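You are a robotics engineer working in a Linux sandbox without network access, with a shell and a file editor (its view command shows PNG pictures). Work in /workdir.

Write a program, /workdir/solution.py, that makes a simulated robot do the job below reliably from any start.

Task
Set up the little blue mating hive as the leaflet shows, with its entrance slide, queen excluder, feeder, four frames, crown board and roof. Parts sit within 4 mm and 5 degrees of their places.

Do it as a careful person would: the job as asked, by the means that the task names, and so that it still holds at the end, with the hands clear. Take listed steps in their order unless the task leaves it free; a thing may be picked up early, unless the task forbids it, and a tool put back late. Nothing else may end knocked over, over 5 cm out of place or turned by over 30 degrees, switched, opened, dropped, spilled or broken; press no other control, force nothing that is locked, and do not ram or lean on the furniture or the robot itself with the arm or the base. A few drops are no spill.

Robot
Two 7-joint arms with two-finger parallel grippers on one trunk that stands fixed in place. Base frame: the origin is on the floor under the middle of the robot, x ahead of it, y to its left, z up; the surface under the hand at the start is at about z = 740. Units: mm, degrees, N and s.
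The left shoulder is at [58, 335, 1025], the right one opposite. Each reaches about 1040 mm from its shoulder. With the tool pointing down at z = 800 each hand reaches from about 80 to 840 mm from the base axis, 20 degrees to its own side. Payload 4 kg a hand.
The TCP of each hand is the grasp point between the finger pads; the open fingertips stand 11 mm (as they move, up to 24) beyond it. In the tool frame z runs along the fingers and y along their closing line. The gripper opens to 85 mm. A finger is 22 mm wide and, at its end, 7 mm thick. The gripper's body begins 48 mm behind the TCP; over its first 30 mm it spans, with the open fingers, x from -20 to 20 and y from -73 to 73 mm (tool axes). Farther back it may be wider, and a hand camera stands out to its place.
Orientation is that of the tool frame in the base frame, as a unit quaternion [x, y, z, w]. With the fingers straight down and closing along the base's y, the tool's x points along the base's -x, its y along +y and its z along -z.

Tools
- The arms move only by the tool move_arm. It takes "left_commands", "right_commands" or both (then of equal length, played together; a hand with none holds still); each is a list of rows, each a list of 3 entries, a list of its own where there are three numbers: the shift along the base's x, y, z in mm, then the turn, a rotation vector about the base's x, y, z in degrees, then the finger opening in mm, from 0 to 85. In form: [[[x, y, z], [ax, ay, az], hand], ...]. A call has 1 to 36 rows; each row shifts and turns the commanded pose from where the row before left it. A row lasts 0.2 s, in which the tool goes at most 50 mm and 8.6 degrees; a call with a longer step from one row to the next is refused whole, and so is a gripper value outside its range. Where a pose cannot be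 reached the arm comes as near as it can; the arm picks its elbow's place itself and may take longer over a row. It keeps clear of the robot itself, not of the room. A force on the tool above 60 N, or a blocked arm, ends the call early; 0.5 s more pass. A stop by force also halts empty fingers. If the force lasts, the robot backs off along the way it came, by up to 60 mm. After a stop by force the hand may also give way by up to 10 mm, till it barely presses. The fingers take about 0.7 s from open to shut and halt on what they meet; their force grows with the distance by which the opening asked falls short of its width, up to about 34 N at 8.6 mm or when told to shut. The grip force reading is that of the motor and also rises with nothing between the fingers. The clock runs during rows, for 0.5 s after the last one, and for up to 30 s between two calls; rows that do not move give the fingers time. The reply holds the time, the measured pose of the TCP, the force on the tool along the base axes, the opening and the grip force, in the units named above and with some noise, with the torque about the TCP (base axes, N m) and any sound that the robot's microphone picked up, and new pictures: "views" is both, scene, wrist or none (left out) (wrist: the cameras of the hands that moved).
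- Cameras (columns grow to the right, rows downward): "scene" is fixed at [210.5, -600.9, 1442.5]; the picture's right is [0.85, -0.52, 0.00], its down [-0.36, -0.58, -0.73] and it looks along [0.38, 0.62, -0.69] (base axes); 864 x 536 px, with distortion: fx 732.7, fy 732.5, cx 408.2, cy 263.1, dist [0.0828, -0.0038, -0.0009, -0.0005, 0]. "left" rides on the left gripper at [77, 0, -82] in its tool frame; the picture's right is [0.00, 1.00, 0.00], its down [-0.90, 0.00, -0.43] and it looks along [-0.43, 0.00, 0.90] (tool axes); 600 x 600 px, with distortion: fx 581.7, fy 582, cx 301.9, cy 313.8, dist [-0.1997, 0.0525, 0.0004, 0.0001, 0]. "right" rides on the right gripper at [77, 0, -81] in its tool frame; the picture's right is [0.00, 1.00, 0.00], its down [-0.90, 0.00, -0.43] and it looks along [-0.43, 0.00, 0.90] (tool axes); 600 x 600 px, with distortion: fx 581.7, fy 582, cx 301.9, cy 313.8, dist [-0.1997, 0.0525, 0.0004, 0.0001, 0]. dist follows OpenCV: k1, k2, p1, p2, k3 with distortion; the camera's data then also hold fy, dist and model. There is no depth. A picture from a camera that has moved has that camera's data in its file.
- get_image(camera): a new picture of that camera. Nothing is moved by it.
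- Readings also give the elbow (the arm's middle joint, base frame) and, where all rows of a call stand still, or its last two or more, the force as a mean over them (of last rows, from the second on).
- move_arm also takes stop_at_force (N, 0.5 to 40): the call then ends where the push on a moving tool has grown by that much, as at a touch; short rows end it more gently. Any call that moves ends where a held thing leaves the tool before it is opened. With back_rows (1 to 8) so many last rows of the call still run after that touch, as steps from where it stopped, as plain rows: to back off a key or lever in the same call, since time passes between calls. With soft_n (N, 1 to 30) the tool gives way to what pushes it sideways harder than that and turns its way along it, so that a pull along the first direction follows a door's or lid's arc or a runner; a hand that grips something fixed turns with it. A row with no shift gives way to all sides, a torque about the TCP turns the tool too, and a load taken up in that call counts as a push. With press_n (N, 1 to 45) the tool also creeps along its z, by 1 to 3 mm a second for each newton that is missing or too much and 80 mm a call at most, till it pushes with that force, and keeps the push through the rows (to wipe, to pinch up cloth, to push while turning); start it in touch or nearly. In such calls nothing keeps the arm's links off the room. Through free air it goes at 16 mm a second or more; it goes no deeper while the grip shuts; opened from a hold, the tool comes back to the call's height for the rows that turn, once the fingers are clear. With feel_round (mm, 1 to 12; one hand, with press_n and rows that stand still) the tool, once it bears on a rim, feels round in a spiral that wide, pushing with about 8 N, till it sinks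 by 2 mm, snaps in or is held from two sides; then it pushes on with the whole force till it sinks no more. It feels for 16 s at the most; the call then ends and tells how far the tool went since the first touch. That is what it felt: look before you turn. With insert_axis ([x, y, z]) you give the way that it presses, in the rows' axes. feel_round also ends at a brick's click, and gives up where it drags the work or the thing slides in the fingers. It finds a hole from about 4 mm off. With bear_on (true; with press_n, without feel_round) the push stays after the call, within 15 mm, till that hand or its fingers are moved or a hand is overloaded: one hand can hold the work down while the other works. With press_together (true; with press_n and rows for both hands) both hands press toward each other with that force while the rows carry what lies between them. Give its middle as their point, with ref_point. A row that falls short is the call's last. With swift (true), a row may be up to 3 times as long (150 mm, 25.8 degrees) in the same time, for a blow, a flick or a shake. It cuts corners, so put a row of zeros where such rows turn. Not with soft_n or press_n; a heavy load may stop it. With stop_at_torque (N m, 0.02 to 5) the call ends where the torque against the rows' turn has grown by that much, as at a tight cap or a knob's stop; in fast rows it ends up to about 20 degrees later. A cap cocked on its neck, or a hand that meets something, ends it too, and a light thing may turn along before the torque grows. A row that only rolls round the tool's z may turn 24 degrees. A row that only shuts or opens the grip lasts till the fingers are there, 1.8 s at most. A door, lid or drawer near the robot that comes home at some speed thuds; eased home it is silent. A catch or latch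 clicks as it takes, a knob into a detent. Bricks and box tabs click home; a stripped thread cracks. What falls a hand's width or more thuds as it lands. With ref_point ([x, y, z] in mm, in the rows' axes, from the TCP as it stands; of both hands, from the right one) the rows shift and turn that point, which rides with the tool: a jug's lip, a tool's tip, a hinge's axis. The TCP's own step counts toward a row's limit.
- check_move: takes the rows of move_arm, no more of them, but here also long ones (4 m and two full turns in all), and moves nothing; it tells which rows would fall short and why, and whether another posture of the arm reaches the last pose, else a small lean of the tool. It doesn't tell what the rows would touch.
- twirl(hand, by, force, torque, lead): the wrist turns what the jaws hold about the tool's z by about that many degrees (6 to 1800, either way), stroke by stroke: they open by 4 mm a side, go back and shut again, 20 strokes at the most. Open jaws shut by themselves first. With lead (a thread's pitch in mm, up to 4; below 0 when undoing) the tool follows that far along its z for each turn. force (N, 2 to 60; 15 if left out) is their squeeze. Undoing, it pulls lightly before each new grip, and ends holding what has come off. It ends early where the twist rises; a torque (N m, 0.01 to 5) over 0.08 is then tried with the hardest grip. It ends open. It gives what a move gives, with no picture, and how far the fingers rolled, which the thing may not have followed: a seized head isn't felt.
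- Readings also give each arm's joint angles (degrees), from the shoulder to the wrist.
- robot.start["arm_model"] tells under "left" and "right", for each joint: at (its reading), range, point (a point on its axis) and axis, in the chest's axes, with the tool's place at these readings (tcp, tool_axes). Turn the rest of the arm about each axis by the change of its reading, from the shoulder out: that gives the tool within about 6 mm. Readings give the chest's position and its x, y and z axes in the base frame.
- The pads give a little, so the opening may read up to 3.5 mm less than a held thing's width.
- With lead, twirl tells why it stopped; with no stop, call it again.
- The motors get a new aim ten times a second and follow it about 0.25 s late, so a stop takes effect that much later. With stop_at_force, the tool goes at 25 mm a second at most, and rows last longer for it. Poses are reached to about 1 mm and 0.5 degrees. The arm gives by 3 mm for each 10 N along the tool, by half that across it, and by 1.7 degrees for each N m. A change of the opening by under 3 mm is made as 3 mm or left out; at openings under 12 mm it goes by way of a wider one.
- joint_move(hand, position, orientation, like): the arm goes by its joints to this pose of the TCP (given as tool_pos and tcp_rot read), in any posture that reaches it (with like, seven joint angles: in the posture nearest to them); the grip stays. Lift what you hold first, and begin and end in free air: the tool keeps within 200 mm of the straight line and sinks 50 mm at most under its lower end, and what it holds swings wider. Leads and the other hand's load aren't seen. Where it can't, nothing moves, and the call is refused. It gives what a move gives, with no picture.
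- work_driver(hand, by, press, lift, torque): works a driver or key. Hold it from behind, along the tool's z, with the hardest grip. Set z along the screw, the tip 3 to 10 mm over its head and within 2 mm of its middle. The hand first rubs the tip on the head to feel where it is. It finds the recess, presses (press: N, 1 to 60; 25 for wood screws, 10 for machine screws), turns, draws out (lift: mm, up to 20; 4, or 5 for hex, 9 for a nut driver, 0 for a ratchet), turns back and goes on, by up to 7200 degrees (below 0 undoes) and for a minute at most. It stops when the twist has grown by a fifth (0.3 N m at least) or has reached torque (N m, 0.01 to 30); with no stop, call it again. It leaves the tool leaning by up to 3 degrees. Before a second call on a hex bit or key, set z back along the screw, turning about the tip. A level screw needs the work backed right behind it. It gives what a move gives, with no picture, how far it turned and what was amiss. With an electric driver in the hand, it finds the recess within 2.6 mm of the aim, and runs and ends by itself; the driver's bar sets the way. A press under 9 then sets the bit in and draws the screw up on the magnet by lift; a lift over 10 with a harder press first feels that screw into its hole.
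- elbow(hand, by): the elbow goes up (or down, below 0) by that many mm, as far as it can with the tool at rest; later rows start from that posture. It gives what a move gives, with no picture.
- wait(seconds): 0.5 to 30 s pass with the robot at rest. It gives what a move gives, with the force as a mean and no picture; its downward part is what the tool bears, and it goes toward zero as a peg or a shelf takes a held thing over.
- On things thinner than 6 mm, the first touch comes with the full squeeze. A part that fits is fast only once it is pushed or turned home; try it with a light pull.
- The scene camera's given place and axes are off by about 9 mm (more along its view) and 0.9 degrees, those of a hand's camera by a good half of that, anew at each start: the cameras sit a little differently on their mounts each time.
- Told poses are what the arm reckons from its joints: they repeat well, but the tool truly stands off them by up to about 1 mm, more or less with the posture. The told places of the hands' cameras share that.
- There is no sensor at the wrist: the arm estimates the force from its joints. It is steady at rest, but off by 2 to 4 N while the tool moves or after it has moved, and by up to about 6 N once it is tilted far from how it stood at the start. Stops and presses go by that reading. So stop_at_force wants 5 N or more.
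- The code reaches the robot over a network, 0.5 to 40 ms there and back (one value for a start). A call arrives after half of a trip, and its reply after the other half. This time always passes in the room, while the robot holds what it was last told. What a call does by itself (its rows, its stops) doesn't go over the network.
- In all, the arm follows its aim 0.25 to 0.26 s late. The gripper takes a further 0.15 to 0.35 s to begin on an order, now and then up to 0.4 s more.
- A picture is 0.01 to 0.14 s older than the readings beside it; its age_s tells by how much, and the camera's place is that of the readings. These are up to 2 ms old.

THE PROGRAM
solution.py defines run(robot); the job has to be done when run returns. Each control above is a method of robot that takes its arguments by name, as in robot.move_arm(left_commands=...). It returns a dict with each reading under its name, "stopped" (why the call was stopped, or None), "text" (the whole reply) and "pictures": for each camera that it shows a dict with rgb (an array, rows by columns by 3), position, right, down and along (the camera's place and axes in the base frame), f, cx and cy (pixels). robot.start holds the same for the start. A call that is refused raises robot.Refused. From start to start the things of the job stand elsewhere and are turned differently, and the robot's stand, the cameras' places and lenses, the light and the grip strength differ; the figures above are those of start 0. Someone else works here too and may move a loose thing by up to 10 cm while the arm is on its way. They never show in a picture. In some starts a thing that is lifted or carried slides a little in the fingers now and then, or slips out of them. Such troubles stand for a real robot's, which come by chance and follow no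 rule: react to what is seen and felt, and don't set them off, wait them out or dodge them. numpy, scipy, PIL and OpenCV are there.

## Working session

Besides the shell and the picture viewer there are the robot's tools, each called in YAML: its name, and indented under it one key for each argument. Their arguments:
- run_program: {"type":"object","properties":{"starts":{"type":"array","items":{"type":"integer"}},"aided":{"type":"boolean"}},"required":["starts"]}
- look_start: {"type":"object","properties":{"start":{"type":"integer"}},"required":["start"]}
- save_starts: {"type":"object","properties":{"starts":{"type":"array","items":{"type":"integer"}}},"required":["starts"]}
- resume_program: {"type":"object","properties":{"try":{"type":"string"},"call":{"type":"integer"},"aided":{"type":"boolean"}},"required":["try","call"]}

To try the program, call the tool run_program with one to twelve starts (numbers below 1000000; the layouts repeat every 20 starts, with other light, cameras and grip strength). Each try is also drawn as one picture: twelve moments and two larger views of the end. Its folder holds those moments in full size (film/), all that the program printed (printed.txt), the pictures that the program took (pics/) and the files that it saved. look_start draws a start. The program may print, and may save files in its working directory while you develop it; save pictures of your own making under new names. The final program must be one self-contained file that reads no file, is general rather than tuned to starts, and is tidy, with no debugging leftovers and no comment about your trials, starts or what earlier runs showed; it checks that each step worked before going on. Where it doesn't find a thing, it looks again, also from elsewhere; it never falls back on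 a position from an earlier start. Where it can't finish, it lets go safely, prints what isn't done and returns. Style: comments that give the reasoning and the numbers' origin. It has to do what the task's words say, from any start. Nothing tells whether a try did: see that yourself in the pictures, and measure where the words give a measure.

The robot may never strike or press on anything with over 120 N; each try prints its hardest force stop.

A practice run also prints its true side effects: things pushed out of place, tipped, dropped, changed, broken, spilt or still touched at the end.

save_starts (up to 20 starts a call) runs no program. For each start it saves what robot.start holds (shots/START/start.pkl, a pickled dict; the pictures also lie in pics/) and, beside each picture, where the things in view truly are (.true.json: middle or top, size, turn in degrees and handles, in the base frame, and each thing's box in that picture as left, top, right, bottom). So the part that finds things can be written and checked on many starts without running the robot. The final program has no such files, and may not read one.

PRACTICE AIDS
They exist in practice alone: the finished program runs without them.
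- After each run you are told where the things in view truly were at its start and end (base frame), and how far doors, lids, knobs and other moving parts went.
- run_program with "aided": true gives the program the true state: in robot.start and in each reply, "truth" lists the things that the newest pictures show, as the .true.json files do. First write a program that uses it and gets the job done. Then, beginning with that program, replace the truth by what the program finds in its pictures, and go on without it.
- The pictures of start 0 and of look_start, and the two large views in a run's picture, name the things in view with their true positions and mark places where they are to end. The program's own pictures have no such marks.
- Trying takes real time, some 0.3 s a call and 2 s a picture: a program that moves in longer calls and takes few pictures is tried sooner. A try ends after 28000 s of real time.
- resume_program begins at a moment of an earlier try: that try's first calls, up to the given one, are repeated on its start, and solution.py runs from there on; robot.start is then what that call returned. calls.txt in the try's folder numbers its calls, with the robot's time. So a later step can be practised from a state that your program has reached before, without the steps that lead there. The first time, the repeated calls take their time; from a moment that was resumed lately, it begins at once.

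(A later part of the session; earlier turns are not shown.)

```bash
cd /workdir; cat src/c_view.py
```

```text
# ---------------------------------------------------------------- pictures

# Hue ranges (degrees) and least saturation of the paints, after white balance.
PAINTS = {'red': (-20, 10, 0.45), 'wood': (10, 58, 0.17), 'yellow': (42, 66, 0.42),
          'green': (85, 165, 0.2), 'blue': (192, 240, 0.42)}
WAYS = 8    # edge directions are told apart in this many steps


def sample(image, pixels):
    grid = pixels.astype(np.float32)
    return cv2.remap(image, grid[..., 0], grid[..., 1], cv2.INTER_LINEAR)


class View:
    """A picture from a hand's camera, with the poses of both hands at that moment."""

    def __init__(self, picture, arm):
        self.arm = arm
        self.hands = [(arm.shape.fingers, arm.pose), (arm.other.shape.boxes, arm.other.pose)]
        axes = np.column_stack([picture['right'], picture['down'], picture['along']])
        self.told = make_pose(Rotation.from_matrix(axes).as_matrix(), picture['position'])
        self.correction = np.eye(4)     # set where the view is tied to the hive
        self.focal = np.array([picture['f'], picture.get('fy', picture['f'])])
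        self.centre = np.array([picture['cx'], picture['cy']])
        self.dist = np.array(picture.get('dist', np.zeros(5)), float)
        self.size = np.array(picture['rgb'].shape[1::-1])
        self.rgb = cv2.GaussianBlur(picture['rgb'].astype(np.float32) / 255, (0, 0), 0.8)
        lab = cv2.cvtColor(self.rgb, cv2.COLOR_RGB2Lab)
        self.gx, self.gy = cv2.Sobel(lab, -1, 1, 0) / 8, cv2.Sobel(lab, -1, 0, 1) / 8
        self.paints = self.find_paints()
        self.maps = {}

    @property
    def camera(self):
        return self.correction @ self.told @ self.arm.mount_error

    def find_paints(self):
        """A mask for each paint. Table and boards are grey, which gives the white balance."""
        small, white = self.rgb[::4, ::4], np.ones(3, np.float32)
        for limit in (0.4, 0.2, 0.12):
            hsv = cv2.cvtColor(small * (white.mean() / white), cv2.COLOR_RGB2HSV)
            grey = (hsv[..., 1] < limit) & (hsv[..., 2] > 0.2) & (small.max(-1) < 0.95)
            white = np.median(small[grey], axis=0) if grey.any() else white
        if grey.mean() > 0.25 or not self.arm.whites:
            self.arm.whites.append(white / white.mean())
        white = np.median(self.arm.whites, axis=0)
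        hue, saturation, value = cv2.split(
            cv2.cvtColor(self.rgb / white, cv2.COLOR_RGB2HSV))
        masks = {name: ((hue - low) % 360 <= high - low) & (saturation > least) & (value > 0.1)
                 for name, (low, high, least) in PAINTS.items()}
        masks['grey'] = (saturation < 0.4) & (value > 0.1)
        masks['any'] = value >= 0
        return masks

    def pixels(self, points):
        """Where points given in the camera's frame appear."""
        k1, k2, p1, p2, k3 = self.dist.tolist()
        depth = np.maximum(points[..., 2], 1)
        x, y = points[..., 0] / depth, points[..., 1] / depth
        r = np.minimum(x * x + y * y, 1.0)
        radial = 1 + r * (k1 + r * (k2 + r * k3))
        return np.stack([x * radial + 2 * p1 * x * y + p2 * (r + 2 * x * x),
                         y * radial + 2 * p2 * x * y + p1 * (r + 2 * y * y)],
                        -1) * self.focal + self.centre

    def project(self, points):
        return self.pixels(apply(inv(self.camera), points))

    def on_level(self, pixels, height):
        """The points at this height that the pixels show."""
        plain = (np.asarray(pixels, float).reshape(-1, 1, 2) - self.centre) / self.focal
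        flat_ = cv2.undistortPoints(plain, np.eye(3), self.dist)[:, 0]
        camera = self.camera
        rays = np.c_[flat_, np.ones(len(flat_))] @ camera[:3, :3].T
        return camera[:3, 3] + rays * ((height - camera[2, 3]) / np.minimum(rays[:, 2:], -1e-3))

    def shows(self, pixels, border=6):
        return ((pixels > border) & (pixels < self.size - border)).all(-1)

    def blocked(self, points, blockers):
        """Which points are hidden by the hands or by the (shape, pose) blockers."""
        out = np.zeros(points.shape[:-1], bool)
        eye = self.camera[:3, 3]
        for boxes, pose in self.hands + [(shape.boxes, pose) for shape, pose in blockers]:
            back = inv(pose)
            start, ends = apply(back, eye), apply(back, points)
            bounds = np.c_[boxes[:, :, 0].min(0), boxes[:, :, 1].max(0)]
            behind = hidden(start, ends, [bounds], skin=-0.7) & ~out
            if behind.any():
                out[behind] = hidden(start, ends[behind], boxes, skin=-0.7)
        return out

    def evidence(self, blur):
        """Maps from -1 to 1: nearness of an edge for each direction, then each paint."""
        if blur not in self.maps:
            xx, yy, xy = (cv2.GaussianBlur((a * b).sum(-1), (0, 0), 1.0) for a, b in
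                          ((self.gx, self.gx), (self.gy, self.gy), (self.gx, self.gy)))
            angle = 0.5 * np.arctan2(2 * xy, xx - yy)
            strength = 100 * np.sqrt(np.hypot(xx - yy, 2 * xy))
            lines = cv2.Canny((strength * np.cos(angle)).astype(np.int16),
                              (strength * np.sin(angle)).astype(np.int16), 70, 150, L2gradient=True)
            maps = []
            for way in range(WAYS):
                alike = (lines > 0) & (np.abs(np.sin(angle - way * np.pi / WAYS)) < 0.33)
                distance = cv2.distanceTransform((~alike).astype(np.uint8), cv2.DIST_L2, 3)
                maps.append(np.exp(-0.5 * np.minimum(distance / blur, 6) ** 2))
            maps += [cv2.GaussianBlur(mask.astype(np.float32), (0, 0), blur / 2)
                     for mask in self.paints.values()]
            maps = 2 * np.array(maps + [maps[0] * 0 + 0.5], np.float16) - 1
            maps[:, [0, -1], :] = maps[:, :, [0, -1]] = 0   # outside the picture nothing is known
            self.maps[blur] = maps
        return self.maps[blur]

    def find_edges(self, pixels, normals, reach):
        """Offset along each normal to the likeliest colour edge, and that edge's strength."""
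        steps = np.arange(-reach - 1, reach + 1.1, 0.5)
        line = pixels[:, None] + steps[:, None] * normals[:, None]
        across = (normals[:, ::-1] * (1, -1))[:, None]
        slope = sum(sample(self.gx, line + k * across) * normals[:, 0, None, None]
                    + sample(self.gy, line + k * across) * normals[:, 1, None, None]
                    for k in (-2, 0, 2)) / 3
        slope = cv2.GaussianBlur(norm(slope, axis=2), (5, 1), 1.0)
        left, mid, right = slope[:, :-2], slope[:, 1:-1], slope[:, 2:]
        worth = (((mid >= left) & (mid > right)) * np.sqrt(np.minimum(mid, 8))
                 * np.exp(-1.5 * (steps[1:-1] / reach) ** 2))
        best = np.arange(len(pixels)), worth.argmax(1)
        left, mid, right = left[best], mid[best], right[best]
        offset = steps[1:-1][best[1]] + 0.25 * (left - right) / np.minimum(left - 2 * mid + right, -1e-6)
        return offset, mid * (worth[best] > 0)


# ---------------------------------------------------------------- fitting a shape to pictures

# How far (mm, degrees) a pose may stray from its first guess, along and about its own axes.
STANDING = (20, 20, 1.0, 0.3, 0.3, 10)
FREE = (10, 10, 10, 10, 10, 10)
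ARM_ERROR = 0.8     # the data sheet says that a tool stands up to about 1 mm off its told place


def match_edges(view, shape, pose, blockers, reach):
    """The shape's visible edge points, each with the nearest edge in the picture."""
    points = apply(pose, shape.edge_points)
    pixels = view.project(points)
    ways = view.project(points + shape.edge_ways @ pose[:3, :3].T) - pixels
    length = norm(ways, axis=1)
    seen = (view.shows(pixels) & (length > 0.25) & ~view.blocked(points, blockers)
            & ~hidden(apply(inv(pose), view.camera[:3, 3]), shape.edge_points, shape.boxes))
    if not seen.any():
        return np.zeros((0, 3)), np.zeros((0, 2)), np.zeros((0, 2)), np.zeros(0), np.zeros(0)
    normals = (ways[seen] / length[seen, None])[:, ::-1] * (1, -1)
    offset, strength = view.find_edges(pixels[seen], normals, reach)
    weight = np.minimum(strength / 3, 1) * (strength > 0.6)
    return shape.edge_points[seen], pixels[seen] + offset[:, None] * normals, normals, weight, offset


def solve(misfit, x, stray, scale):
    """One robust Gauss-Newton step that also keeps x within about stray of zero."""
    now = misfit(x)
    slope = np.column_stack([(misfit(x + 0.01 * e) - now) / 0.01 for e in np.eye(len(x))])
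    # Neighbouring edge points share their errors, so about ten count as one.
    prior = 3.0 / np.square(stray)
    step = np.zeros(len(x))
    for _ in range(5):
        weighted = slope.T / (1 + ((now + slope @ step) / scale) ** 2)
        step = -np.linalg.solve(weighted @ slope + np.diag(prior), weighted @ now + prior * x)
    return x + step


def edge_misfit(view, camera, pose, match):
    points, found, normals, weight, _ = match
    return weight * ((view.pixels(apply(inv(camera) @ pose, points)) - found) * normals).sum(1)


def refine(shape, views, pose, stray=STANDING, blockers=(), reaches=(6, 4, 3, 2)):
    """The pose near the given one at which the shape's edges fit the pictures best, and its support.

    Where there are several views, each may see the shape shifted by the arm's own error.
    """
    middle, x = shift(shape.middle), np.zeros(6 + 3 * len(views))
    stray = np.r_[stray, np.full(3 * len(views), ARM_ERROR if len(views) > 1 else 0.001)]

    def posed(p):
        mean = pose @ middle @ nudge(p[:6]) @ inv(middle)
        return [mean] + [shift(slip) @ mean for slip in p[6:].reshape(-1, 3)]

    for reach in reaches:
        matches = [match_edges(view, shape, seen, blockers, reach) for view, seen in zip(views, posed(x)[1:])]
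        x = solve(lambda p: np.concatenate([
            edge_misfit(view, view.camera, seen, match)
            for view, seen, match in zip(views, posed(p)[1:], matches)]), x, stray, reach / 4)
        x[6:] = np.clip(x[6:], -2.5 * ARM_ERROR, 2.5 * ARM_ERROR)
    return posed(x)[0], support(shape, views, posed(x)[1:], blockers)


def support(shape, views, poses, blockers=()):
    """How well each view bears its pose out: shares of edge points and of paint that agree."""
    edges, paint, painted = [], [], shape.skin[shape.colours == shape.paint]
    for view, pose in zip(views, poses):
        *_, weight, offset = match_edges(view, shape, pose, blockers, 4)
        edges += list((weight > 0) & (np.abs(offset) < 1.7))
        points = apply(pose, painted)
        pixels = view.project(points)
        seen = (view.shows(pixels) & ~view.blocked(points, blockers)
                & ~hidden(apply(inv(pose), view.camera[:3, 3]), painted, shape.boxes, 0.1))
        u, v = np.rint(pixels[seen]).astype(int).T
        paint += list(view.paints[shape.paint][v, u])
    # With the added counts a shape nearly out of sight fails, and hidden paint counts neither way.
    return sum(edges) / (len(edges) + 8), (sum(paint) + 1) / (len(paint) + 2)


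def merit(found):
    _, (edges, paint) = found
    return edges + 0.3 * paint


# ---------------------------------------------------------------- searching for a shape

def likeness(shape, views, rotations, places, blur, blockers=(), count=60):
    """Score each of n rotations at each of its k places (n, k, 3) by edges and paint."""
    pick = np.random.default_rng(0).permutation
    edge, skin = pick(len(shape.edge_points))[:2 * count], pick(len(shape.skin))[:2 * count]
    local = np.r_[shape.edge_points[edge], shape.skin[skin]]
    is_edge = np.arange(len(local)) < len(edge)
    turned = local @ rotations.transpose(0, 2, 1)
    ways = shape.edge_ways[edge] @ rotations.transpose(0, 2, 1)
    middle = places.mean(1)
    total = np.zeros(places.shape[:2])
    for view in views:
        maps, back = view.evidence(blur), inv(view.camera)
        names = list(view.paints) + ['']
        # What is hidden and how edges run hardly changes over the places of one rotation.
        eye = np.einsum('nij,ni->nj', rotations, view.camera[:3, 3] - middle)
        points = turned + middle[:, None]
        seen = ~hidden(eye[:, None], local, shape.boxes, 0.1) & ~view.blocked(points, blockers)
        run = view.project(points[:, is_edge] + ways) - view.project(points[:, is_edge])
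        channel = np.zeros(seen.shape, int)
        channel[:, is_edge] = np.rint(np.arctan2(run[..., 0], -run[..., 1]) * WAYS / np.pi) % WAYS
        channel[:, ~is_edge] = [WAYS + names.index(colour) for colour in shape.colours[skin]]
        weight = seen * np.where(is_edge, 1 / len(edge), 1 / len(skin))
        offsets = (turned @ back[:3, :3].T).astype(np.float32)
        origins = apply(back, places).astype(np.float32)
        batch = max(1, 200000 // (places.shape[1] * len(local)))
        for i in range(0, len(rotations), batch):
            part = slice(i, i + batch)
            pixels = view.pixels(origins[part, :, None] + offsets[part, None])
            u, v = np.moveaxis(np.clip(pixels + 0.5, 0, view.size - 1).astype(int), -1, 0)
            total[part] += (maps[channel[part, None], v, u] * weight[part, None]).sum(-1)
    return total / len(views)


def distinct(shape, poses, count):
    """The first poses that differ from each other."""
    kept = []
    for pose in poses:
        if len(kept) < count and all(
                norm(apply(pose, shape.middle) - apply(other, shape.middle)) > 12
                or gap(pose, other)[1] > 20 for other in kept):
            kept.append(pose)
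    return kept


def climb(shape, views, poses, spread, blockers=()):
    """Improve rough poses by random steps that shrink, along and about their own axes."""
    random = np.random.default_rng(0)
    poses, tries = np.array(poses), 40
    for size, blur in ((1, 6), (1, 6), (0.7, 6), (0.6, 3), (0.4, 3), (0.3, 3), (0.2, 3)):
        steps = random.normal(size=(len(poses), tries, 6)) * spread * size
        steps[:, 0] = 0
        middles = ((shape.middle + steps[..., :3]) @ poses[:, :3, :3].transpose(0, 2, 1)
                   + poses[:, None, :3, 3])
        rotations = Rotation.from_rotvec(steps[..., 3:].reshape(-1, 3), degrees=True).as_matrix()
        rotations = np.repeat(poses[:, :3, :3], tries, axis=0) @ rotations
        places = middles.reshape(-1, 3) - rotations @ shape.middle
        score = likeness(shape, views, rotations, places[:, None], blur, blockers).reshape(-1, tries)
        best = np.arange(len(poses)) * tries + score.argmax(1)
        poses[:, :3, :3], poses[:, :3, 3] = rotations[best], places[best]
    return list(poses[np.argsort(-score.max(1))])


def search(shape, views, rests, centre, radius, blockers=(), yaws=range(0, 180, 5)):
    """Poses of a shape that lies in one of the rests within radius of centre, the best first.

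    Each comes with its support. The shape's mark is tried near all pixels of the mark's paint.
    """
    rough = []
    for rest in rests:
        height = apply(rest, shape.mark)[2]
        cells = [np.zeros((0, 2))]
        for view in views:
            mask = cv2.dilate(view.paints[shape.paint].astype(np.uint8), np.ones((shape.halo,) * 2))
            pixels = np.argwhere(mask[::3, ::3])[:, ::-1] * 3
            if len(pixels):
                cells.append(np.rint(view.on_level(pixels, height)[:, :2] / 5) * 5)
        cells = np.unique(np.concatenate(cells), axis=0)
        cells = cells[norm(cells - centre[:2], axis=1) < radius + norm(shape.mark - shape.middle)]
        turns = np.array([(turn(Z, yaw) @ rest)[:3, :3] for yaw in yaws])
        tiles = np.floor((cells - cells.min(0, initial=1e9)) / 60)
        for tile in np.unique(tiles, axis=0):
            spots = cells[(tiles == tile).all(1)]
            places = np.c_[spots, np.full(len(spots), height)] - (turns @ shape.mark)[:, None]
            score = likeness(shape, views, turns, places, 6, blockers, count=30)
            for i in np.argsort(-score.max(1))[:6]:
                rough.append((score[i].max(), make_pose(turns[i], places[i, score[i].argmax()])))
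    rough = distinct(shape, [pose for _, pose in sorted(rough, key=lambda r: -r[0])], 20)
    if not rough:
        return []
    upright = all(lean_of(rest) < 1 for rest in rests)
    rough = climb(shape, views, rough, (3, 3, 0, 0, 0, 3) if upright else (3, 3, 3, 6, 6, 6), blockers)
    return sorted([refine(shape, views, pose, STANDING if upright else FREE, blockers)
                   for pose in distinct(shape, rough, 8)], key=merit, reverse=True)


def track(shape, views, pose, spread, blockers=()):
    """Find a shape again that is within spread (along and about its own axes) of a pose.

    Returns the pose and its support. Parallel edges are easily mixed up, so the search is
    repeated unless nearly all edges agree.
    """
    random, spread = np.random.default_rng(0), np.array(spread, float)
    found = [refine(shape, views, pose, spread, blockers)]
    for blur, enough in ((6, 0.91), (12, 0.85), (6, 0.8)):
        if max(found, key=merit)[1][0] > enough:
            break
        turns = np.array([(pose @ nudge(np.r_[0, 0, 0, spread[3:] * random.uniform(-1, 1, 3)]))[:3, :3]
                          for _ in range(24)])
        middles = apply(pose, shape.middle + spread[:3] * random.uniform(-1, 1, (24, 150, 3)))
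        places = middles - (turns @ shape.middle)[:, None]
        score = likeness(shape, views, turns, places, blur, blockers)
        rough = [make_pose(turns[i], places[i, score[i].argmax()]) for i in np.argsort(-score.max(1))[:6]]
        found += [refine(shape, views, guess, spread, blockers)
                  for guess in climb(shape, views, rough, np.minimum(spread / 3, 3), blockers)[:3]]
    return max(found, key=merit)


def calibrate(arm, views, hive):
    """Fit the camera's true place on the hand together with the hive's pose.

    The views are rolled against each other, so the two cannot be traded for one another.
    """
    alone = [track(HIVE, [view], hive, (18, 18, 10, 1, 1, 3))[0] for view in views]
    matches = [match_edges(view, HIVE, pose, (), 2) for view, pose in zip(views, alone)]
    hive = flat(*hive[:2, 3], TABLE, yaw_of(hive))
    # Unknown are the camera's error (sized as in the data sheet), the hive's, and the arm's per view.
    stray = np.r_[4, 4, 6, 0.4, 0.4, 0.4, 20, 20, 0.3, 0.03, 0.03, 10, ([ARM_ERROR] * 3 + [0.1] * 3) * len(views)]
    x = np.zeros(len(stray))
    for scale in (8, 2, 1, 0.5):
        x = solve(lambda p: np.concatenate([
            edge_misfit(view, view.told @ nudge(p[:6]), hive @ nudge(p[6:12]) @ nudge(slip), match)
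            for view, match, slip in zip(views, matches, p[12:].reshape(-1, 6))]), x, stray, scale)
    arm.mount_error = nudge(x[:6])
    return hive @ nudge(x[6:12])
```

```bash
cd /workdir; cat src/d_arm.py src/e_bench.py
```

```text
# ---------------------------------------------------------------- the arms

CAMERA_PLACE = np.array([77.0, 0.0, -82.0])     # in the tool frame, from the data sheet
CAMERA_ALONG = unit([-0.43, 0.0, 0.90])
TOUCH = 8.0     # N; a push counts as a touch only well above the force estimate's 2 to 4 N error
FELL_SHORT = 'it fell short'


class Arm:
    """One arm: what it can reach, its moves and its camera."""

    def __init__(self, robot, side):
        self.robot, self.side = robot, side
        self.sign = 1 if side == 'left' else -1
        model = robot.start['arm_model'][side]
        points = np.array(model['point']) + robot.start['chest position']
        self.shoulder = np.r_[points[0, :2], points[1, 2]]
        self.upper, self.fore = norm(points[3] - points[1]), norm(points[5] - points[3])
        self.hand_length = norm(np.subtract(model['tcp'], model['point'][5]))
        self.limits = np.array(model['range'])
        self.mount_error, self.whites = np.eye(4), []
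        self.other = self.load = None   # the other arm; the Thing in this hand
        self.note(robot.start)
        self.jaw = 85.0     # the opening asked for

    def note(self, reply):
        side = self.side
        self.pose = make_pose(Rotation.from_quat(reply[side + '_tcp_rot']).as_matrix(),
                              reply[side + '_tool_pos'])
        self.opening, self.joints = reply[side + '_opening'], reply[side + '_joint angles']
        self.force = np.array(reply[side + '_force'])
        if self.load:
            self.load.pose = self.pose @ self.load.in_hand

    @property
    def shape(self):
        return hand_shape(round(self.opening))

    def wrist_of(self, pose):
        return pose[:3, 3] - self.hand_length * pose[:3, 2]

    def forearm(self, wrist):
        """The first four joint angles that put the wrist at a point with the elbow up, and the
        way that the forearm then stands."""
        reach = wrist - self.shoulder
        bend = np.arccos(np.clip((reach @ reach - self.upper ** 2 - self.fore ** 2)
                                 / (2 * self.upper * self.fore), -1, 1))
        pitch = (np.arctan2(norm(reach[:2]), reach[2])
                 - np.arctan2(self.fore * np.sin(bend), self.upper + self.fore * np.cos(bend)))
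        swing, pitch, bend = np.degrees([np.arctan2(reach[1], reach[0]), pitch, bend])
        return [-self.sign * swing, pitch, 0, bend], turn(Z, swing) @ turn(Y, pitch + bend)

    def posture(self, pose):
        """Joint angles that reach the pose with the elbow up, and the degrees they have to spare."""
        joints, forearm = self.forearm(self.wrist_of(pose))
        wrist = inv(forearm) @ pose @ turn(Z, 180)
        joints = np.r_[joints, np.degrees([self.sign * np.arctan2(wrist[1, 2], wrist[0, 2]),
                                           np.arccos(np.clip(wrist[2, 2], -1, 1)),
                                           self.sign * np.arctan2(wrist[2, 1], -wrist[2, 0])])]
        # A nearly straight elbow or wrist counts as a limit too: the arm loses a freedom there.
        spare = min(*(joints - self.limits[:, 0]), *(self.limits[:, 1] - joints),
                    joints[3] - 18, joints[5] - 12)
        return joints, spare

    def spare(self, *poses):
        return min(self.posture(pose)[1] for pose in poses)

    def route(self, start, goal):
        """Poses from start to goal: the wrist goes straight and its three joints turn evenly,
        so that none of them comes nearer to its limit than at the two ends."""
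        ends = np.array([np.r_[self.wrist_of(pose), self.posture(pose)[0][4:]] for pose in (start, goal)])
        change = ends[1] - ends[0]
        count = int(2 + max(norm(change[:3]) / 35, norm(change[3:]) / 6))
        return [shift(wrist) @ self.forearm(np.array(wrist))[1] @ turn(Z, self.sign * swing) @ turn(Y, bend)
                @ turn(Z, self.sign * roll + 180) @ shift(0, 0, self.hand_length)
                for *wrist, swing, bend, roll in np.linspace(*ends, count)[1:]]

    def move(self, *poses, step=40.0, swing=8.0, **options):
        """Go in straight lines through the poses. Returns why it stopped early, or None."""
        rows = []
        for last, pose in zip((self.pose, *poses), poses):
            way, roll = pose[:3, 3] - last[:3, 3], rotation_vector(pose @ inv(last))
            count = int(max(1, np.ceil(norm(way) / step), np.ceil(norm(roll) / swing)))
            rows += [[(way / count).tolist(), (roll / count).tolist(), float(self.jaw)]] * count
        for i in range(0, len(rows), 36):
            reply = self.robot.move_arm(**{self.side + '_commands': rows[i:i + 36]}, **options)
            self.note(reply)
            if reply['stopped']:
                return reply['stopped']
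        distance, angle = gap(self.pose, poses[-1])
        return FELL_SHORT if distance > 5 or angle > 3 else None

    def settle(self, pose):
        """Go exactly to a pose near by; the joints' friction leaves a single move 1 mm off."""
        for _ in range(3):
            distance, angle = gap(self.pose, pose)
            if distance > 0.5 or angle > 0.25:
                stopped = self.move(pose, step=10, swing=3)
                if stopped:
                    raise Trouble(f'the {self.side} arm was stopped: {stopped}')

    def feel_to(self, goal, step=4.0):
        """Go slowly along a straight line until a touch. Returns why it stopped early, or None.

        The line is cut into stretches, and each makes up for the error of the one before.
        """
        start, length = self.pose, gap(self.pose, goal)[0]
        for part in [d / length for d in (4, length - 18) if 3 < d < length - 3] + [1]:
            stopped = self.move(between(start, goal, part), step=step, swing=2, stop_at_force=TOUCH)
            if stopped:
                return stopped
        return None

    def grip(self, opening):
        self.jaw = opening
        self.move(self.pose)

    def holds(self, width):
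        """The pads give by up to 3.5 mm; empty fingers read under 1 mm."""
        return self.opening > max(1, width - 4)

    def outline(self):
        """The corners of the hand and of its load, in the tool frame."""
        corners = self.shape.corners
        if self.load:
            corners = np.r_[corners, apply(self.load.in_hand, self.load.shape.corners)]
        return corners

    def over(self, pose, level):
        """The pose, raised so that hand and load are above a level."""
        return lifted(pose, max(0, level - apply(pose, self.outline())[:, 2].min()))

    def way_to(self, goal, level):
        """Poses that lead up, and across above a level to over the goal."""
        start = self.over(self.pose, level)
        return [start] + [self.over(pose, level) for pose in self.route(start, self.over(goal, level))]

    def swing_to(self, pose):
        """Go by the joints into the elbow-up posture, in free air. False if there is no way."""
        like = np.clip(self.posture(pose)[0], self.limits[:, 0], self.limits[:, 1])
        try:
            self.note(self.robot.joint_move(
                hand=self.side, position=pose[:3, 3].tolist(), like=like.tolist(),
                orientation=Rotation.from_matrix(pose[:3, :3]).as_quat().tolist()))
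        except self.robot.Refused:
            return False
        return True

    def travel(self, goal, level):
        """Go up, across above a level, and down to a pose."""
        step = 28 if self.load else 45
        usual = np.abs(self.posture(self.pose)[0] - self.joints).max() < 50
        stopped = self.move(*self.way_to(goal, level), step=step) if usual else FELL_SHORT
        if stopped == FELL_SHORT:
            # A joint move may sink by 50 mm on its way.
            self.move(self.over(self.pose, level + 60), step=step)
            if not self.swing_to(self.over(goal, level + 60)):
                self.swing_to(self.over(self.rest_pose(), level + 60))
            stopped = self.move(*self.way_to(goal, level), step=step)
        if not stopped and gap(self.pose, goal)[0] > 3:
            stopped = self.move(goal, step=20)
        if stopped:
            raise Trouble(f'the {self.side} arm was stopped: {stopped}')

    def view(self):
        return View(self.robot.get_image(camera=self.side)['pictures'][self.side], self)

    def heading(self, point):
        """The direction in which a point lies from the shoulder, in degrees."""
        return np.degrees(np.arctan2(point[1] - self.shoulder[1], point[0] - self.shoulder[0]))

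    def looking_at(self, point, distance, side, tilt, lean):
        """A tool pose whose camera looks at a point.

        The camera stands off toward the heading side, tilt degrees from the vertical; with the
        fingers straight down that is 25. The whole hand then leans outward by lean, for reach.
        """
        outward = turn(Z, self.heading(point))[:3, 0]
        pose = (turn(np.cross(outward, Z), lean)
                @ tool_pose((0, 0, 0), -Z, turn(Z, side)[:3, 0]) @ turn(Y, 25 - tilt))
        return shift(point - apply(pose, CAMERA_PLACE + distance * CAMERA_ALONG)) @ pose

    def rest_pose(self):
        return tool_pose((400, self.sign * 470, 1050), -Z, X)


# ---------------------------------------------------------------- what is where

class Thing:
    """A thing on the table, as far as it is known.

    A part has a seat, its pose in the hive. Its lead lists the offsets from the seat at which it
    is lined up by sight on its way in.
    """

    def __init__(self, shape, seat=None, lead=()):
        self.shape, self.name, self.seat, self.lead = shape, shape.name, seat, lead
        self.pose = self.in_hand = self.grip = None
        self.seated = False

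    def seats(self, hive):
        """Its seats in the base frame: all parts but the slide fit either way round."""
        return [hive @ self.seat @ turn(Z, yaw) for yaw in (0, 180)[:1 if self.shape is SLIDE else 2]]

    def lining_up(self, hive, seat):
        return [shift(hive[:3, :3] @ offset) @ seat for offset in self.lead]


class Bench:
    """The two arms and all things on the table; finds and follows them with the hands' cameras."""

    def __init__(self, robot):
        self.left, self.right = self.arms = Arm(robot, 'left'), Arm(robot, 'right')
        self.left.other, self.right.other = self.right, self.left
        self.hive = Thing(HIVE)
        self.fittings_board, self.parts_board = Thing(FITTINGS_BOARD), Thing(PARTS_BOARD)
        # Each first lead brings the part's foot about 14 mm over what it has to pass. The slide
        # comes down outside the wall and then in over its rails, 40 mm above its seat.
        self.slide = Thing(SLIDE, shift(-45.2, -58.1, 12), [(0, -12, 114), (0, -4, 50)])
        self.excluder = Thing(EXCLUDER, shift(40.3, 0, 12), [(0, 0, 112)])
        self.feeder = Thing(FEEDER, shift(71.2, 0, 12), [(0, 0, 114)])
        self.frames = [Thing(FRAME, shift(x, 0, 21), [(0, 0, 105)]) for x in (-76, -45, -14, 17)]
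        self.crown = Thing(CROWN, shift(0, 0, RIM), [(0, 0, 24)])
        self.roof = Thing(ROOF, shift(0, 0, 98), [(0, 0, 51)])
        self.parts = [self.slide, self.excluder, self.feeder, *self.frames, self.crown, self.roof]
        self.things = [self.hive, self.fittings_board, self.parts_board, *self.parts]

    def scene(self, *without):
        """Shape and pose of all known things but these."""
        return [(t.shape, t.pose) for t in self.things if t.pose is not None and t not in without
                and not (t is self.crown and t.seated)]

    def top(self):
        """A level 13 mm above all that stands on the table."""
        tops = [apply(pose, shape.corners)[:, 2].max()
                for shape, pose in self.scene(self.left.load, self.right.load)]
        return max([TABLE + RIM + 1, *tops]) + 13

    def put_hive(self, pose):
        """Note the hive's pose; the parts in it go along."""
        for part in self.parts:
            if part.seated:
                part.pose = pose @ inv(self.hive.pose) @ part.pose
        self.hive.pose = pose

    def room(self, tool, opening, *without):
        """How far a hand at this pose stays from the table, the leaflet and the things."""
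        hand = hand_shape(opening)
        x, _, z = apply(tool, hand.corners).T
        least = min(z.min() - TABLE, clearance(hand, tool, self.scene(*without)))
        if self.fittings_board.pose is not None:
            # The leaflet's easel stands behind the boards; it leans back by 30 degrees, 265 high.
            ahead = self.fittings_board.pose[0, 3] + 165 - x
            least = min(least, np.maximum(0.87 * ahead + 0.5 * (z - TABLE), z - TABLE - 265).min())
        return least

    # ------------------------------------------------------------ moving about

    def go(self, arm, goal):
        """Travel to a pose; the other arm makes way first if it is idle and in the way."""
        other = arm.other
        way = [goal, *arm.way_to(goal, self.top())[:0:-2]]
        crossed = arm.sign * (goal[1, 3] - other.pose[1, 3]) < 0
        if not other.load and (
                crossed or min(clearance(arm.shape, pose, [(other.shape, other.pose)]) for pose in way) < 30):
            self.rest(other)
        arm.travel(goal, self.top())

    def rest(self, arm):
        if gap(arm.pose, arm.rest_pose())[0] > 20:
            arm.travel(arm.rest_pose(), self.top())

    def take_viewpoint(self, arm, point, distance, side=None, tilt=0, avoid=()):
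        """Bring the camera to the free viewpoint that is nearest to the one asked for.

        side is the camera's heading from the point; left out, it is on the arm's far side.
        """
        side = arm.heading(point) if side is None else side
        if arm.other.load:
            avoid = [*avoid, (arm.other.shape, arm.other.pose), (arm.other.load.shape, arm.other.load.pose)]
        choices = itertools.product(range(-20, 51, 10), (0, 40, 90), (0, -20, 20, -45, 45))
        for lean, farther, aside in sorted(choices, key=lambda c: abs(c[0]) + c[1] / 4 + abs(c[2]) / 2):
            pose = arm.looking_at(np.asarray(point, float), distance + farther, side + aside, tilt, lean)
            if (arm.spare(pose, arm.over(pose, self.top())) > 5 and self.room(pose, 85) > 25
                    and apply(pose, hand_shape(85).corners)[:, 2].min() > self.top() - 30
                    and clearance(hand_shape(85), pose, avoid) > 35):
                if gap(arm.pose, pose)[0] > 2:
                    arm.jaw = 85.0
                    try:
                        self.go(arm, pose)
                    except Trouble as trouble:
                        print(f'Looking from where the hand got to: {trouble}')
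                return True
        return False

    def look(self, arm, point, distance, *angles):
        """Pictures of a point, one for each (side from the arm's far side, tilt) in reach."""
        other = arm.other
        if other.load and norm(other.pose[:2, 3] - point[:2]) < 300:
            aside = shift(0, point[1] + other.sign * 300 - other.pose[1, 3], 0) @ other.pose
            other.move(other.over(other.pose, self.top()), other.over(aside, self.top()), step=25)
        return [arm.view() for side, tilt in angles or [(0, 0)]
                if self.take_viewpoint(arm, point, distance, arm.heading(point) + side, tilt)]

    def nearer_arm(self, point):
        free = [arm for arm in self.arms if not arm.load]
        return min(free, key=lambda arm: norm(point[:2] - arm.shoulder[:2]))

    # ------------------------------------------------------------ finding things

    def accept(self, thing, pose, shares, expected=False):
        """Take a fitted pose as the thing's if the pictures bear it out and no twin is there.

        Where the thing was expected, good edges or good paint will do: shade and glare spoil either.
        """
        edges, paint = shares
        if expected and (edges > 0.8 or (edges > 0.6 and paint > 0.75)):
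            edges = paint = 1
        twins = [t for t in self.frames if t is not thing and t.pose is not None and thing in self.frames]
        if edges < 0.7 or paint < (0.15 if thing.shape in (SLIDE, EXCLUDER) else 0.45) or any(
                clearance(FRAME, pose, [(FRAME, twin.pose)]) < -2 for twin in twins):
            return False
        if thing is self.hive:
            self.put_hive(flat(*pose[:2, 3], TABLE, yaw_of(pose)) if lean_of(pose) < 1.2 else pose)
        else:
            thing.pose = pose if thing in self.parts else flat(*pose[:2, 3], TABLE, yaw_of(pose))
        return True

    def follow(self, thing, views, spread):
        """Find a thing again within spread of where it is thought to be."""
        if thing.pose is None or not views:
            return False
        return self.accept(thing, *track(thing.shape, views, thing.pose, spread, self.scene(thing)), True)

    def spot(self, thing, views, centre, radius, fallen=False):
        """Search pictures for a thing: as it stands, or else lying in any way."""
        shape, blockers = thing.shape, self.scene(thing)
        level = TABLE if thing in (self.hive, self.fittings_board, self.parts_board) else BOARD
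        step = 10 if shape is SLIDE else 5
        yaws = range(0, 360 if fallen or shape in (SLIDE, HIVE, COVERED_HIVE) else 180, step)
        if shape in (FITTINGS_BOARD, PARTS_BOARD):
            yaws = range(-120, -59, 3)
        kinds = [([shift(0, 0, level)], yaws)]
        if shape is SLIDE or fallen:
            kinds = [([shape.resting(down, level - 3) for down in shape.stable_sides()], yaws)]
        if fallen:
            kinds.append(([shape.resting(down, level) for down in all_round(60)], range(0, 360, 15)))
        return any(self.accept(thing, *found) for rests, yaws in kinds if views
                   for found in search(shape, views, rests, centre, radius, blockers, yaws))

    def find(self, thing, near=None):
        """Look for a thing near where it was, then all over the table; end with a close look."""
        near = np.r_[(apply(thing.pose, thing.shape.middle) if near is None else near)[:2], BOARD + 30]
        grid = [np.array([x, y, BOARD + 30]) for x in (440, 660) for y in (-480, -240, 0, 240, 480)]
        for point in [near] + sorted(grid, key=lambda p: norm(p - near)):
            arm = self.nearer_arm(point)
            views = self.look(arm, point, 400, (0, 0), (90, 25), (-90, 25))
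            movable = thing in self.parts
            if ((self.follow(thing, views, (10, 10, 10, 8, 8, 8)) or self.spot(thing, views, point, 200)
                 or (movable and self.spot(thing, views, point, 200, fallen=True)))
                    and self.confirm(thing)):
                return
        thing.pose = None if movable else thing.pose
        raise Trouble(f'the {thing.name} was not found')

    def confirm(self, thing):
        """Look at a thing closely from two or three sides."""
        point = apply(thing.pose, thing.shape.middle)
        distance = 220 + 0.8 * np.ptp(thing.shape.corners, axis=0).max()
        views = self.look(self.nearer_arm(point), point, distance, (0, 0), (100, 30), (-100, 30))
        return self.follow(thing, views, (5, 5, 5, 4, 4, 4))

    def see_hive(self, views):
        """Update the hive's pose and tie the views to it, which cancels each camera's own error."""
        if not self.follow(self.hive, views, (8, 8, 1, 0.4, 0.4, 3)):
            before = self.hive.pose
            if not self.spot(self.hive, views, before[:3, 3], 130):
                self.find(self.hive)
            if gap(before, self.hive.pose)[0] > 12:
                return False
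        for view in views:
            seen, _ = refine(self.hive.shape, [view], self.hive.pose, (2, 2, 2, 0.4, 0.4, 0.6),
                             self.scene(self.hive))
            view.correction = self.hive.pose @ inv(seen) @ view.correction
        return True

    def survey(self):
        """Calibrate both cameras on the hive and find all things."""
        self.rest(self.left)
        if not any(self.sight_hive(np.array([x, y, TABLE + 60]))
                   and self.calibrated(self.right) and self.calibrated(self.left)
                   for x, y in ((560, 0), (480, 100), (600, -150), (680, 100), (450, -100))):
            raise Trouble('the hive was not found')
        self.rest(self.left)

        # The fittings lie to the right of the hive, the crown board and the roof to its left.
        point = np.array([540, self.hive.pose[1, 3] - 300, BOARD])
        if not self.spot(self.fittings_board, self.look(self.right, point, 480), point, 200):
            self.find(self.fittings_board, point)
        board = self.fittings_board.pose
        point = board[:3, 3] + (0, 0, 30)
        views = self.look(self.right, point, 400, (100, 20), (0, 0), (-100, 20))
        racked = [*self.frames, self.excluder]
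        for part, rack in zip(racked, RACKS):
            part.pose = board @ rack
        lost = [part for part in racked if not self.follow(part, views, (4, 6, 1, 2, 1, 2))]
        for part in [self.feeder, *lost, self.slide]:
            if not (self.spot(part, views, point, 230) and (part is not self.slide or self.confirm(part))):
                self.find(part, point)

        point = point + (0, 585, 0)
        views = self.look(self.left, point, 430, (0, 0), (100, 20))
        for thing in (self.roof, self.crown, self.parts_board):
            if not self.spot(thing, views, point, 100 if thing is self.parts_board else 230):
                self.find(thing, point)

    def sight_hive(self, point):
        """A first, rough pose of the hive; its height is left free, as the camera may be off."""
        self.right.mount_error = self.left.mount_error = np.eye(4)
        views = self.look(self.right, point, 430)
        found = [track(HIVE, views, pose, (10, 10, 15, 1, 1, 3)) for pose, _ in
                 search(HIVE, views, [shift(0, 0, TABLE)], point, 230, yaws=range(0, 360, 5))[:3]]
        pose, (edges, _) = max(found, key=merit, default=(None, (0, 0)))
        self.hive.pose = flat(*pose[:2, 3], TABLE, yaw_of(pose)) if edges > 0.6 else None
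        return edges > 0.6

    def calibrated(self, arm):
        point = self.hive.pose[:3, 3] + (0, 0, 90)
        # Views from two distances tell a shifted camera from a turned one.
        views = joined(self.look(arm, point, distance, angles) for distance, angles in (
            (330, (115, 25)), (200, (0, 15)), (280, (-115, 25))))
        if len(views) < 2:
            return False
        # The far views come first: in them the hive is found most surely.
        pose = calibrate(arm, views, calibrate(arm, views[::2], self.hive.pose))
        # Only the grooves and the landing board tell the hive's two ends apart.
        ways = [refine(HIVE, views, way) for way in (pose, pose @ turn(Z, 180))]
        return self.accept(self.hive, *max(ways, key=merit))
```

```bash
cd /workdir; sed -n 1,290p src/f_job.py
```

```text
# ---------------------------------------------------------------- the job

STAND_OFF = 50.0    # from this far back along its fingers a hand has its last look at a thing


@functools.lru_cache(maxsize=None)
def fits(shape, number):
    """Whether the open hand can reach this grip on the bare thing."""
    grip = GRIPS[shape][number]
    return min(clearance(hand_shape(grip.opening), backed(grip.tool, back), [(shape, np.eye(4))])
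               for back in (-0.5, 15, 30)) > 1.5


def tool_lean(tool):
    return 180 - lean_of(tool)


class Job(Bench):
    """Picks the parts up, passes them to the other hand where needed, and sets them in."""

    # ------------------------------------------------------------ choosing grips

    def grips_on(self, thing, pose, arms):
        """(arm, grip) for a thing at a pose, the best first: upright and well within reach."""
        ranked = []
        for arm, (number, grip) in itertools.product(arms, enumerate(GRIPS[thing.shape])):
            tool = pose @ grip.tool
            if tool_lean(tool) < 66:
                spare = arm.spare(tool, backed(tool, STAND_OFF), lifted(tool, 40))
                if spare > 3:
                    cost = (grip.cost + tool_lean(tool) / 2 + max(0, 25 - spare)
                            + norm(tool[:2, 3] - arm.shoulder[:2]) / 25)
                    ranked.append((cost, number, arm))
        for _, number, arm in sorted(ranked, key=lambda r: r[0]):
            if fits(thing.shape, number):
                yield arm, GRIPS[thing.shape][number]

    def can_pick(self, arm, thing, grip, margin):
        tool = thing.pose @ grip.tool
        low = apply(thing.pose, thing.shape.corners)[:, 2].min()
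        return (arm.spare(lifted(tool, max(0, self.top() - low) * (thing is not self.hive))) > 2
                and self.room(tool, round(grip.width), thing) > min(margin, 1.2)
                and self.room(tool, grip.opening, thing) > min(margin, 2)
                and all(self.room(backed(tool, back), grip.opening, thing) > margin
                        for back in (6, 20, STAND_OFF)))

    def release_height(self, part, tool, width):
        """How far over its seat a part is let go by a tool that would end at this pose, or None.

        A finger would wedge between a frame and its neighbour or the end wall. So a frame is let
        go once its lugs are in their notches, 11 mm deep, and then pressed home from above.
        """
        if part.shape is FRAME:
            return next((up for up in range(12) if self.room(lifted(tool, up), round(width) + 5, part) > 0.3), None)
        return 0 if min(self.room(lifted(tool, up), round(width), part) for up in (0, 20)) > -1 else None

    def seat_for(self, arm, part, tool, width):
        """The seat to which an arm can bring a part that it holds with this tool pose, or None."""
        best, most = None, 2
        for seat in part.seats(self.hive.pose):
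            spare = arm.spare(*[pose @ tool for pose in (seat, *part.lining_up(self.hive.pose, seat))])
            if spare > 10 and arm.load is part and gap(seat, part.pose)[1] < 90:
                spare += 100    # no need to turn it round
            if spare > most and tool_lean(seat @ tool) < 66 and self.release_height(part, seat @ tool, width) is not None:
                best, most = seat, spare
        return best

    def meeting(self, giver, part, tool):
        """For a part held with this tool pose: where the other hand can take it over, and how."""
        taker = giver.other
        holding = [(hand_shape(round(part.grip.width)), tool), (hand_shape(part.grip.opening), tool)]
        random = np.random.default_rng(0)
        seats = part.seats(self.hive.pose)
        for _, grip in joined(self.grips_on(part, seat, [taker]) for seat in seats):
            if (self.seat_for(taker, part, grip.tool, grip.width) is None
                    or min(clearance(hand_shape(grip.opening), backed(grip.tool, back), holding)
                           for back in (0, 20, STAND_OFF)) < 5):
                continue
            # The hands meet like a V, each from its own side, just behind the hive.
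            down, across = tool[:3, 2] + grip.tool[:3, 2], tool[:3, 2] - grip.tool[:3, 2]
            vee = tool_pose((0, 0, 0), -Z, -giver.sign * Y) @ inv(
                tool_pose(grip.tool[:3, 3], down + 1e-3 * X, across))
            ranked = []
            for _ in range(400):
                place = self.hive.pose[:3, 3] + random.uniform((60, -100, 150), (170, 100, 290))
                pose = nudge(np.r_[place, random.uniform(-1, 1, 3) * (25, 40, 60)]) @ vee
                spare = min(giver.spare(pose @ tool, backed(pose @ tool, STAND_OFF)),
                            taker.spare(pose @ grip.tool, backed(pose @ grip.tool, STAND_OFF)))
                if spare > 8:
                    ranked.append((place[2] / 8 - min(spare, 30), pose))
            for _, pose in sorted(ranked, key=lambda r: r[0]):
                if min(self.room(pose @ tool, 52, part), self.room(pose @ grip.tool, 52, part),
                       clearance(part.shape, pose, self.scene(part))) > 30:
                    return pose, grip
        return None

    def choose_grip(self, part, *margins):
        """The best (arm, grip) for a part, or None; one with no change of hands comes first."""
        choices = list(self.grips_on(part, part.pose, self.arms))
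        for margin in margins:
            for arm, grip in choices:
                if (self.seat_for(arm, part, grip.tool, grip.width) is not None
                        and self.can_pick(arm, part, grip, margin)):
                    return arm, grip
            free = (choice for choice in choices if self.can_pick(choice[0], part, choice[1], margin))
            for arm, part.grip in itertools.islice(free, 12):
                if self.meeting(arm, part, part.grip.tool):
                    return arm, part.grip
        return None

    def crowding(self, part, point):
        """By how much the other things reach into the cone that a hand needs over a point."""
        total = 0
        for shape, pose in self.scene(part):
            x, y, height = (apply(pose, shape.wire) - (*point[:2], BOARD)).T
            needed = np.interp(height, (5, 45, 80), (48, 62, 75))
            total += (needed - np.hypot(x, y))[height > 5].max(initial=0)
        return total

    def pusher(self, part, way, length):
        """An arm and the poses from and to which its shut fingers push a part, or None."""
        hand, itself = hand_shape(0), [(part.shape, part.pose)]
        centre = apply(part.pose, part.shape.skin.mean(0))
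        low = apply(part.pose, part.shape.corners)[:, 2].min()
        for lean, height, roll in itertools.product((0, 20, -20), (3, 11), (90, -90, 0, 180)):
            tool = turn(np.cross(way, Z), lean) @ tool_pose((0, 0, 0), -Z, way) @ turn(Z, roll)
            tips = apply(tool, hand.corners)
            tool[:3, 3] = (*(centre - fingertip(0) * tool[:3, 2])[:2], low + height - tips[:, 2].min())
            # The fingers must meet a side of the part, not ride up a flat slope.
            back, higher = (next(d for d in range(0, 200, 2) if clearance(
                hand, shift(up * Z - d * way) @ tool, itself) > 1) for up in (0, 4))
            start, end = shift(-(back + 4) * way) @ tool, shift((length - back) * way) @ tool
            poses = [backed(start, STAND_OFF), backed(start, 20), backed(end, 20),
                     *(between(start, end, t) for t in np.linspace(0, 1, 5))]
            if back and back - higher <= 4 and all(self.room(pose, 0, part) > 2 for pose in poses):
                for arm in self.arms[::1 if centre[1] > 0 else -1]:
                    if arm.spare(*poses, arm.over(start, self.top())) > 5:
                        return arm, start, end
        return None

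    def choose_push(self, part):
        """The push that brings a part most into the open, or None."""
        centre, others = apply(part.pose, part.shape.middle), self.scene(part)
        # Raised by 4 mm, the part is clear of what it lies on, but not of a board's edge.
        free = lifted(part.pose, 4)
        least = min(clearance(part.shape, free, others), 2) - 1.5
        front = min(centre[0], self.fittings_board.pose[0, 3] - 125)    # not toward the table's edge
        ranked = []
        for heading in range(0, 360, 15):
            way = turn(Z, heading)[:3, 0]
            for length in range(10, 100, 10):
                end = centre + length * way
                if end[0] < front or clearance(part.shape, shift(length * way) @ free, others) < least:
                    break
                ranked.append((self.crowding(part, end) + length / 12, way, length))
        now = self.crowding(part, centre)
        pushes = (self.pusher(part, way, length)
                  for cost, way, length in sorted(ranked, key=lambda r: r[0]) if cost < now)
        return next(filter(None, pushes), None)

    # ------------------------------------------------------------ gripping and letting go

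    def shut_on(self, arm, thing, grip):
        """From the stand-off: go in, shut the fingers and check the width that they hold."""
        tool = thing.pose @ grip.tool
        arm.settle(backed(tool, STAND_OFF))
        arm.move(backed(tool, 32), step=10)
        stopped = arm.feel_to(tool, step=5)
        if not stopped or gap(arm.pose, tool)[0] < 3:
            arm.grip(0)
            if arm.holds(grip.width) and arm.opening < grip.width + 3.5:
                # The fingers have pushed the thing to the middle between them.
                thing.in_hand = inv(grip.tool)
                thing.grip, arm.load = grip, thing
                return
            stopped = f'the fingers hold {arm.opening} mm'
            arm.grip(grip.opening)
        arm.move(backed(arm.pose, STAND_OFF), step=15)
        raise Trouble(f'the grip on the {thing.name} failed: {stopped}')

    def pick(self, arm, thing, grip):
        arm.jaw = grip.opening if arm.pose[2, 3] > self.top() + 25 else arm.jaw
        self.go(arm, backed(thing.pose @ grip.tool, STAND_OFF))
        if abs(arm.opening - grip.opening) > 3:
            arm.grip(grip.opening)
        self.last_look(arm, thing)
        self.shut_on(arm, thing, grip)

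    def take(self, arm, part, grip):
        self.pick(arm, part, grip)
        # Straight up out of a rack, which is 20 mm deep.
        stopped = arm.move(lifted(arm.pose, 30), step=8)
        if stopped:
            raise Trouble(f'lifting the {part.name} failed: {stopped}')
        self.check_hold(arm)

    def last_look(self, arm, thing):
        """Someone may have moved the thing while the hand was on its way."""
        # One picture tells little about height and lean, so these stay nearly as they were.
        spread = (4, 4, 0.3, 0.1, 0.1, 3) if lean_of(thing.pose) < 5 else (1.5, 1.5, 1.5, 1, 1, 1)
        if not self.follow(thing, [arm.view()], spread):
            raise Trouble(f'the {thing.name} is not where it was')

    def push(self, part, arm, start, end):
        arm.grip(0)
        self.go(arm, backed(start, STAND_OFF))
        self.last_look(arm, part)
        if not arm.feel_to(start, step=5):
            arm.feel_to(end, step=5)
        arm.move(lifted(between(arm.pose, start, 0.1), 5), backed(arm.pose, STAND_OFF), step=12)
        part.pose = shift(*(end - start)[:2, 3], 0) @ part.pose

    def let_go(self, arm, opening):
        """Open the fingers and draw them back from the thing."""
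        arm.load = None
        if opening != arm.jaw:
            arm.grip(min(85, opening))
        arm.move(backed(arm.pose, 25), step=8)
        arm.move(backed(arm.pose, 35), step=18)

    def check_hold(self, arm):
        if not arm.holds(arm.load.grip.width):
            raise Trouble(f'the {arm.load.name} has slipped out')

    def see_in_hand(self, arm, part, views):
        """Find how a held part sits in the fingers."""
        # Between flat pads it can slide along them and turn about their closing line, no more.
        closing = np.abs(part.in_hand[1, :3])
        spreads = (np.r_[2 + size * (1 - closing), 2 + 1.5 * size * closing] for size in (2, 10, 30))
        if not any(self.follow(part, views, spread) for spread in spreads):
            raise Trouble(f'the {part.name} was not seen in the hand')
        part.in_hand = inv(arm.pose) @ part.pose

    def hand_over(self, giver, part):
        taker, plan = giver.other, self.meeting(giver, part, inv(part.in_hand))
        if not plan:
            raise Trouble(f'the {part.name} cannot be passed to the other hand')
        (pose, grip), opening = plan, part.grip.opening
        self.go(giver, pose @ inv(part.in_hand))
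        taker.jaw = grip.opening
        self.go(taker, backed(part.pose @ grip.tool, STAND_OFF))
        self.see_in_hand(giver, part, [taker.view(), giver.view()])
        self.shut_on(taker, part, grip)
        self.let_go(giver, opening)
        self.check_hold(taker)
        return taker

    # ------------------------------------------------------------ setting a part in

    def watch(self, arm, part, seat):
        """Let the other hand look along the hive at the place where this one works."""
        hive, other = self.hive.pose, arm.other
        poses = [seat, *part.lining_up(hive, seat)]
        avoid = [(hand_shape(50), pose @ inv(part.in_hand)) for pose in poses]
        avoid += [(part.shape, pose) for pose in poses]
        point = apply(hive, (part.seat[0, 3] / 2, part.seat[1, 3], RIM + 20))
        self.take_viewpoint(other, point, 320, other.sign * 110, 50, avoid)

    def measure(self, arm, part):
        """See how a held part stands to the hive. False if the hive was found elsewhere."""
        self.check_hold(arm)
        views = [arm.view(), arm.other.view()]
        if not self.see_hive(views):
            return False
        self.see_in_hand(arm, part, views)
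        return True

    def line_up(self, arm, part, stage):
        """Bring a held part to one of its leads by sight, and return its seat."""
        for _ in range(5):
            still_there = self.measure(arm, part)
            seat = self.seat_for(arm, part, inv(part.in_hand), part.grip.width)
            if not still_there or seat is None:
                return None
            goal = part.lining_up(self.hive.pose, seat)[stage]
            distance, angle = gap(part.pose, goal)
            if distance > 15 or angle > 10:
                self.go(arm, goal @ inv(part.in_hand))
            arm.settle(goal @ inv(part.in_hand))
            if distance < 4 and angle < 2.5:
                return seat
        raise Trouble(f'the {part.name} could not be lined up')

    def press_frame(self, arm, seat):
        """Let a frame go into its notches, and level it there with the shut fingers."""
        frame, arm.load = arm.load, None
        top = apply(seat, (0, 0, 89))
        tool = tool_pose(top + fingertip(0) * Z, -Z, np.cross(arm.pose[:3, 1], -Z))
```

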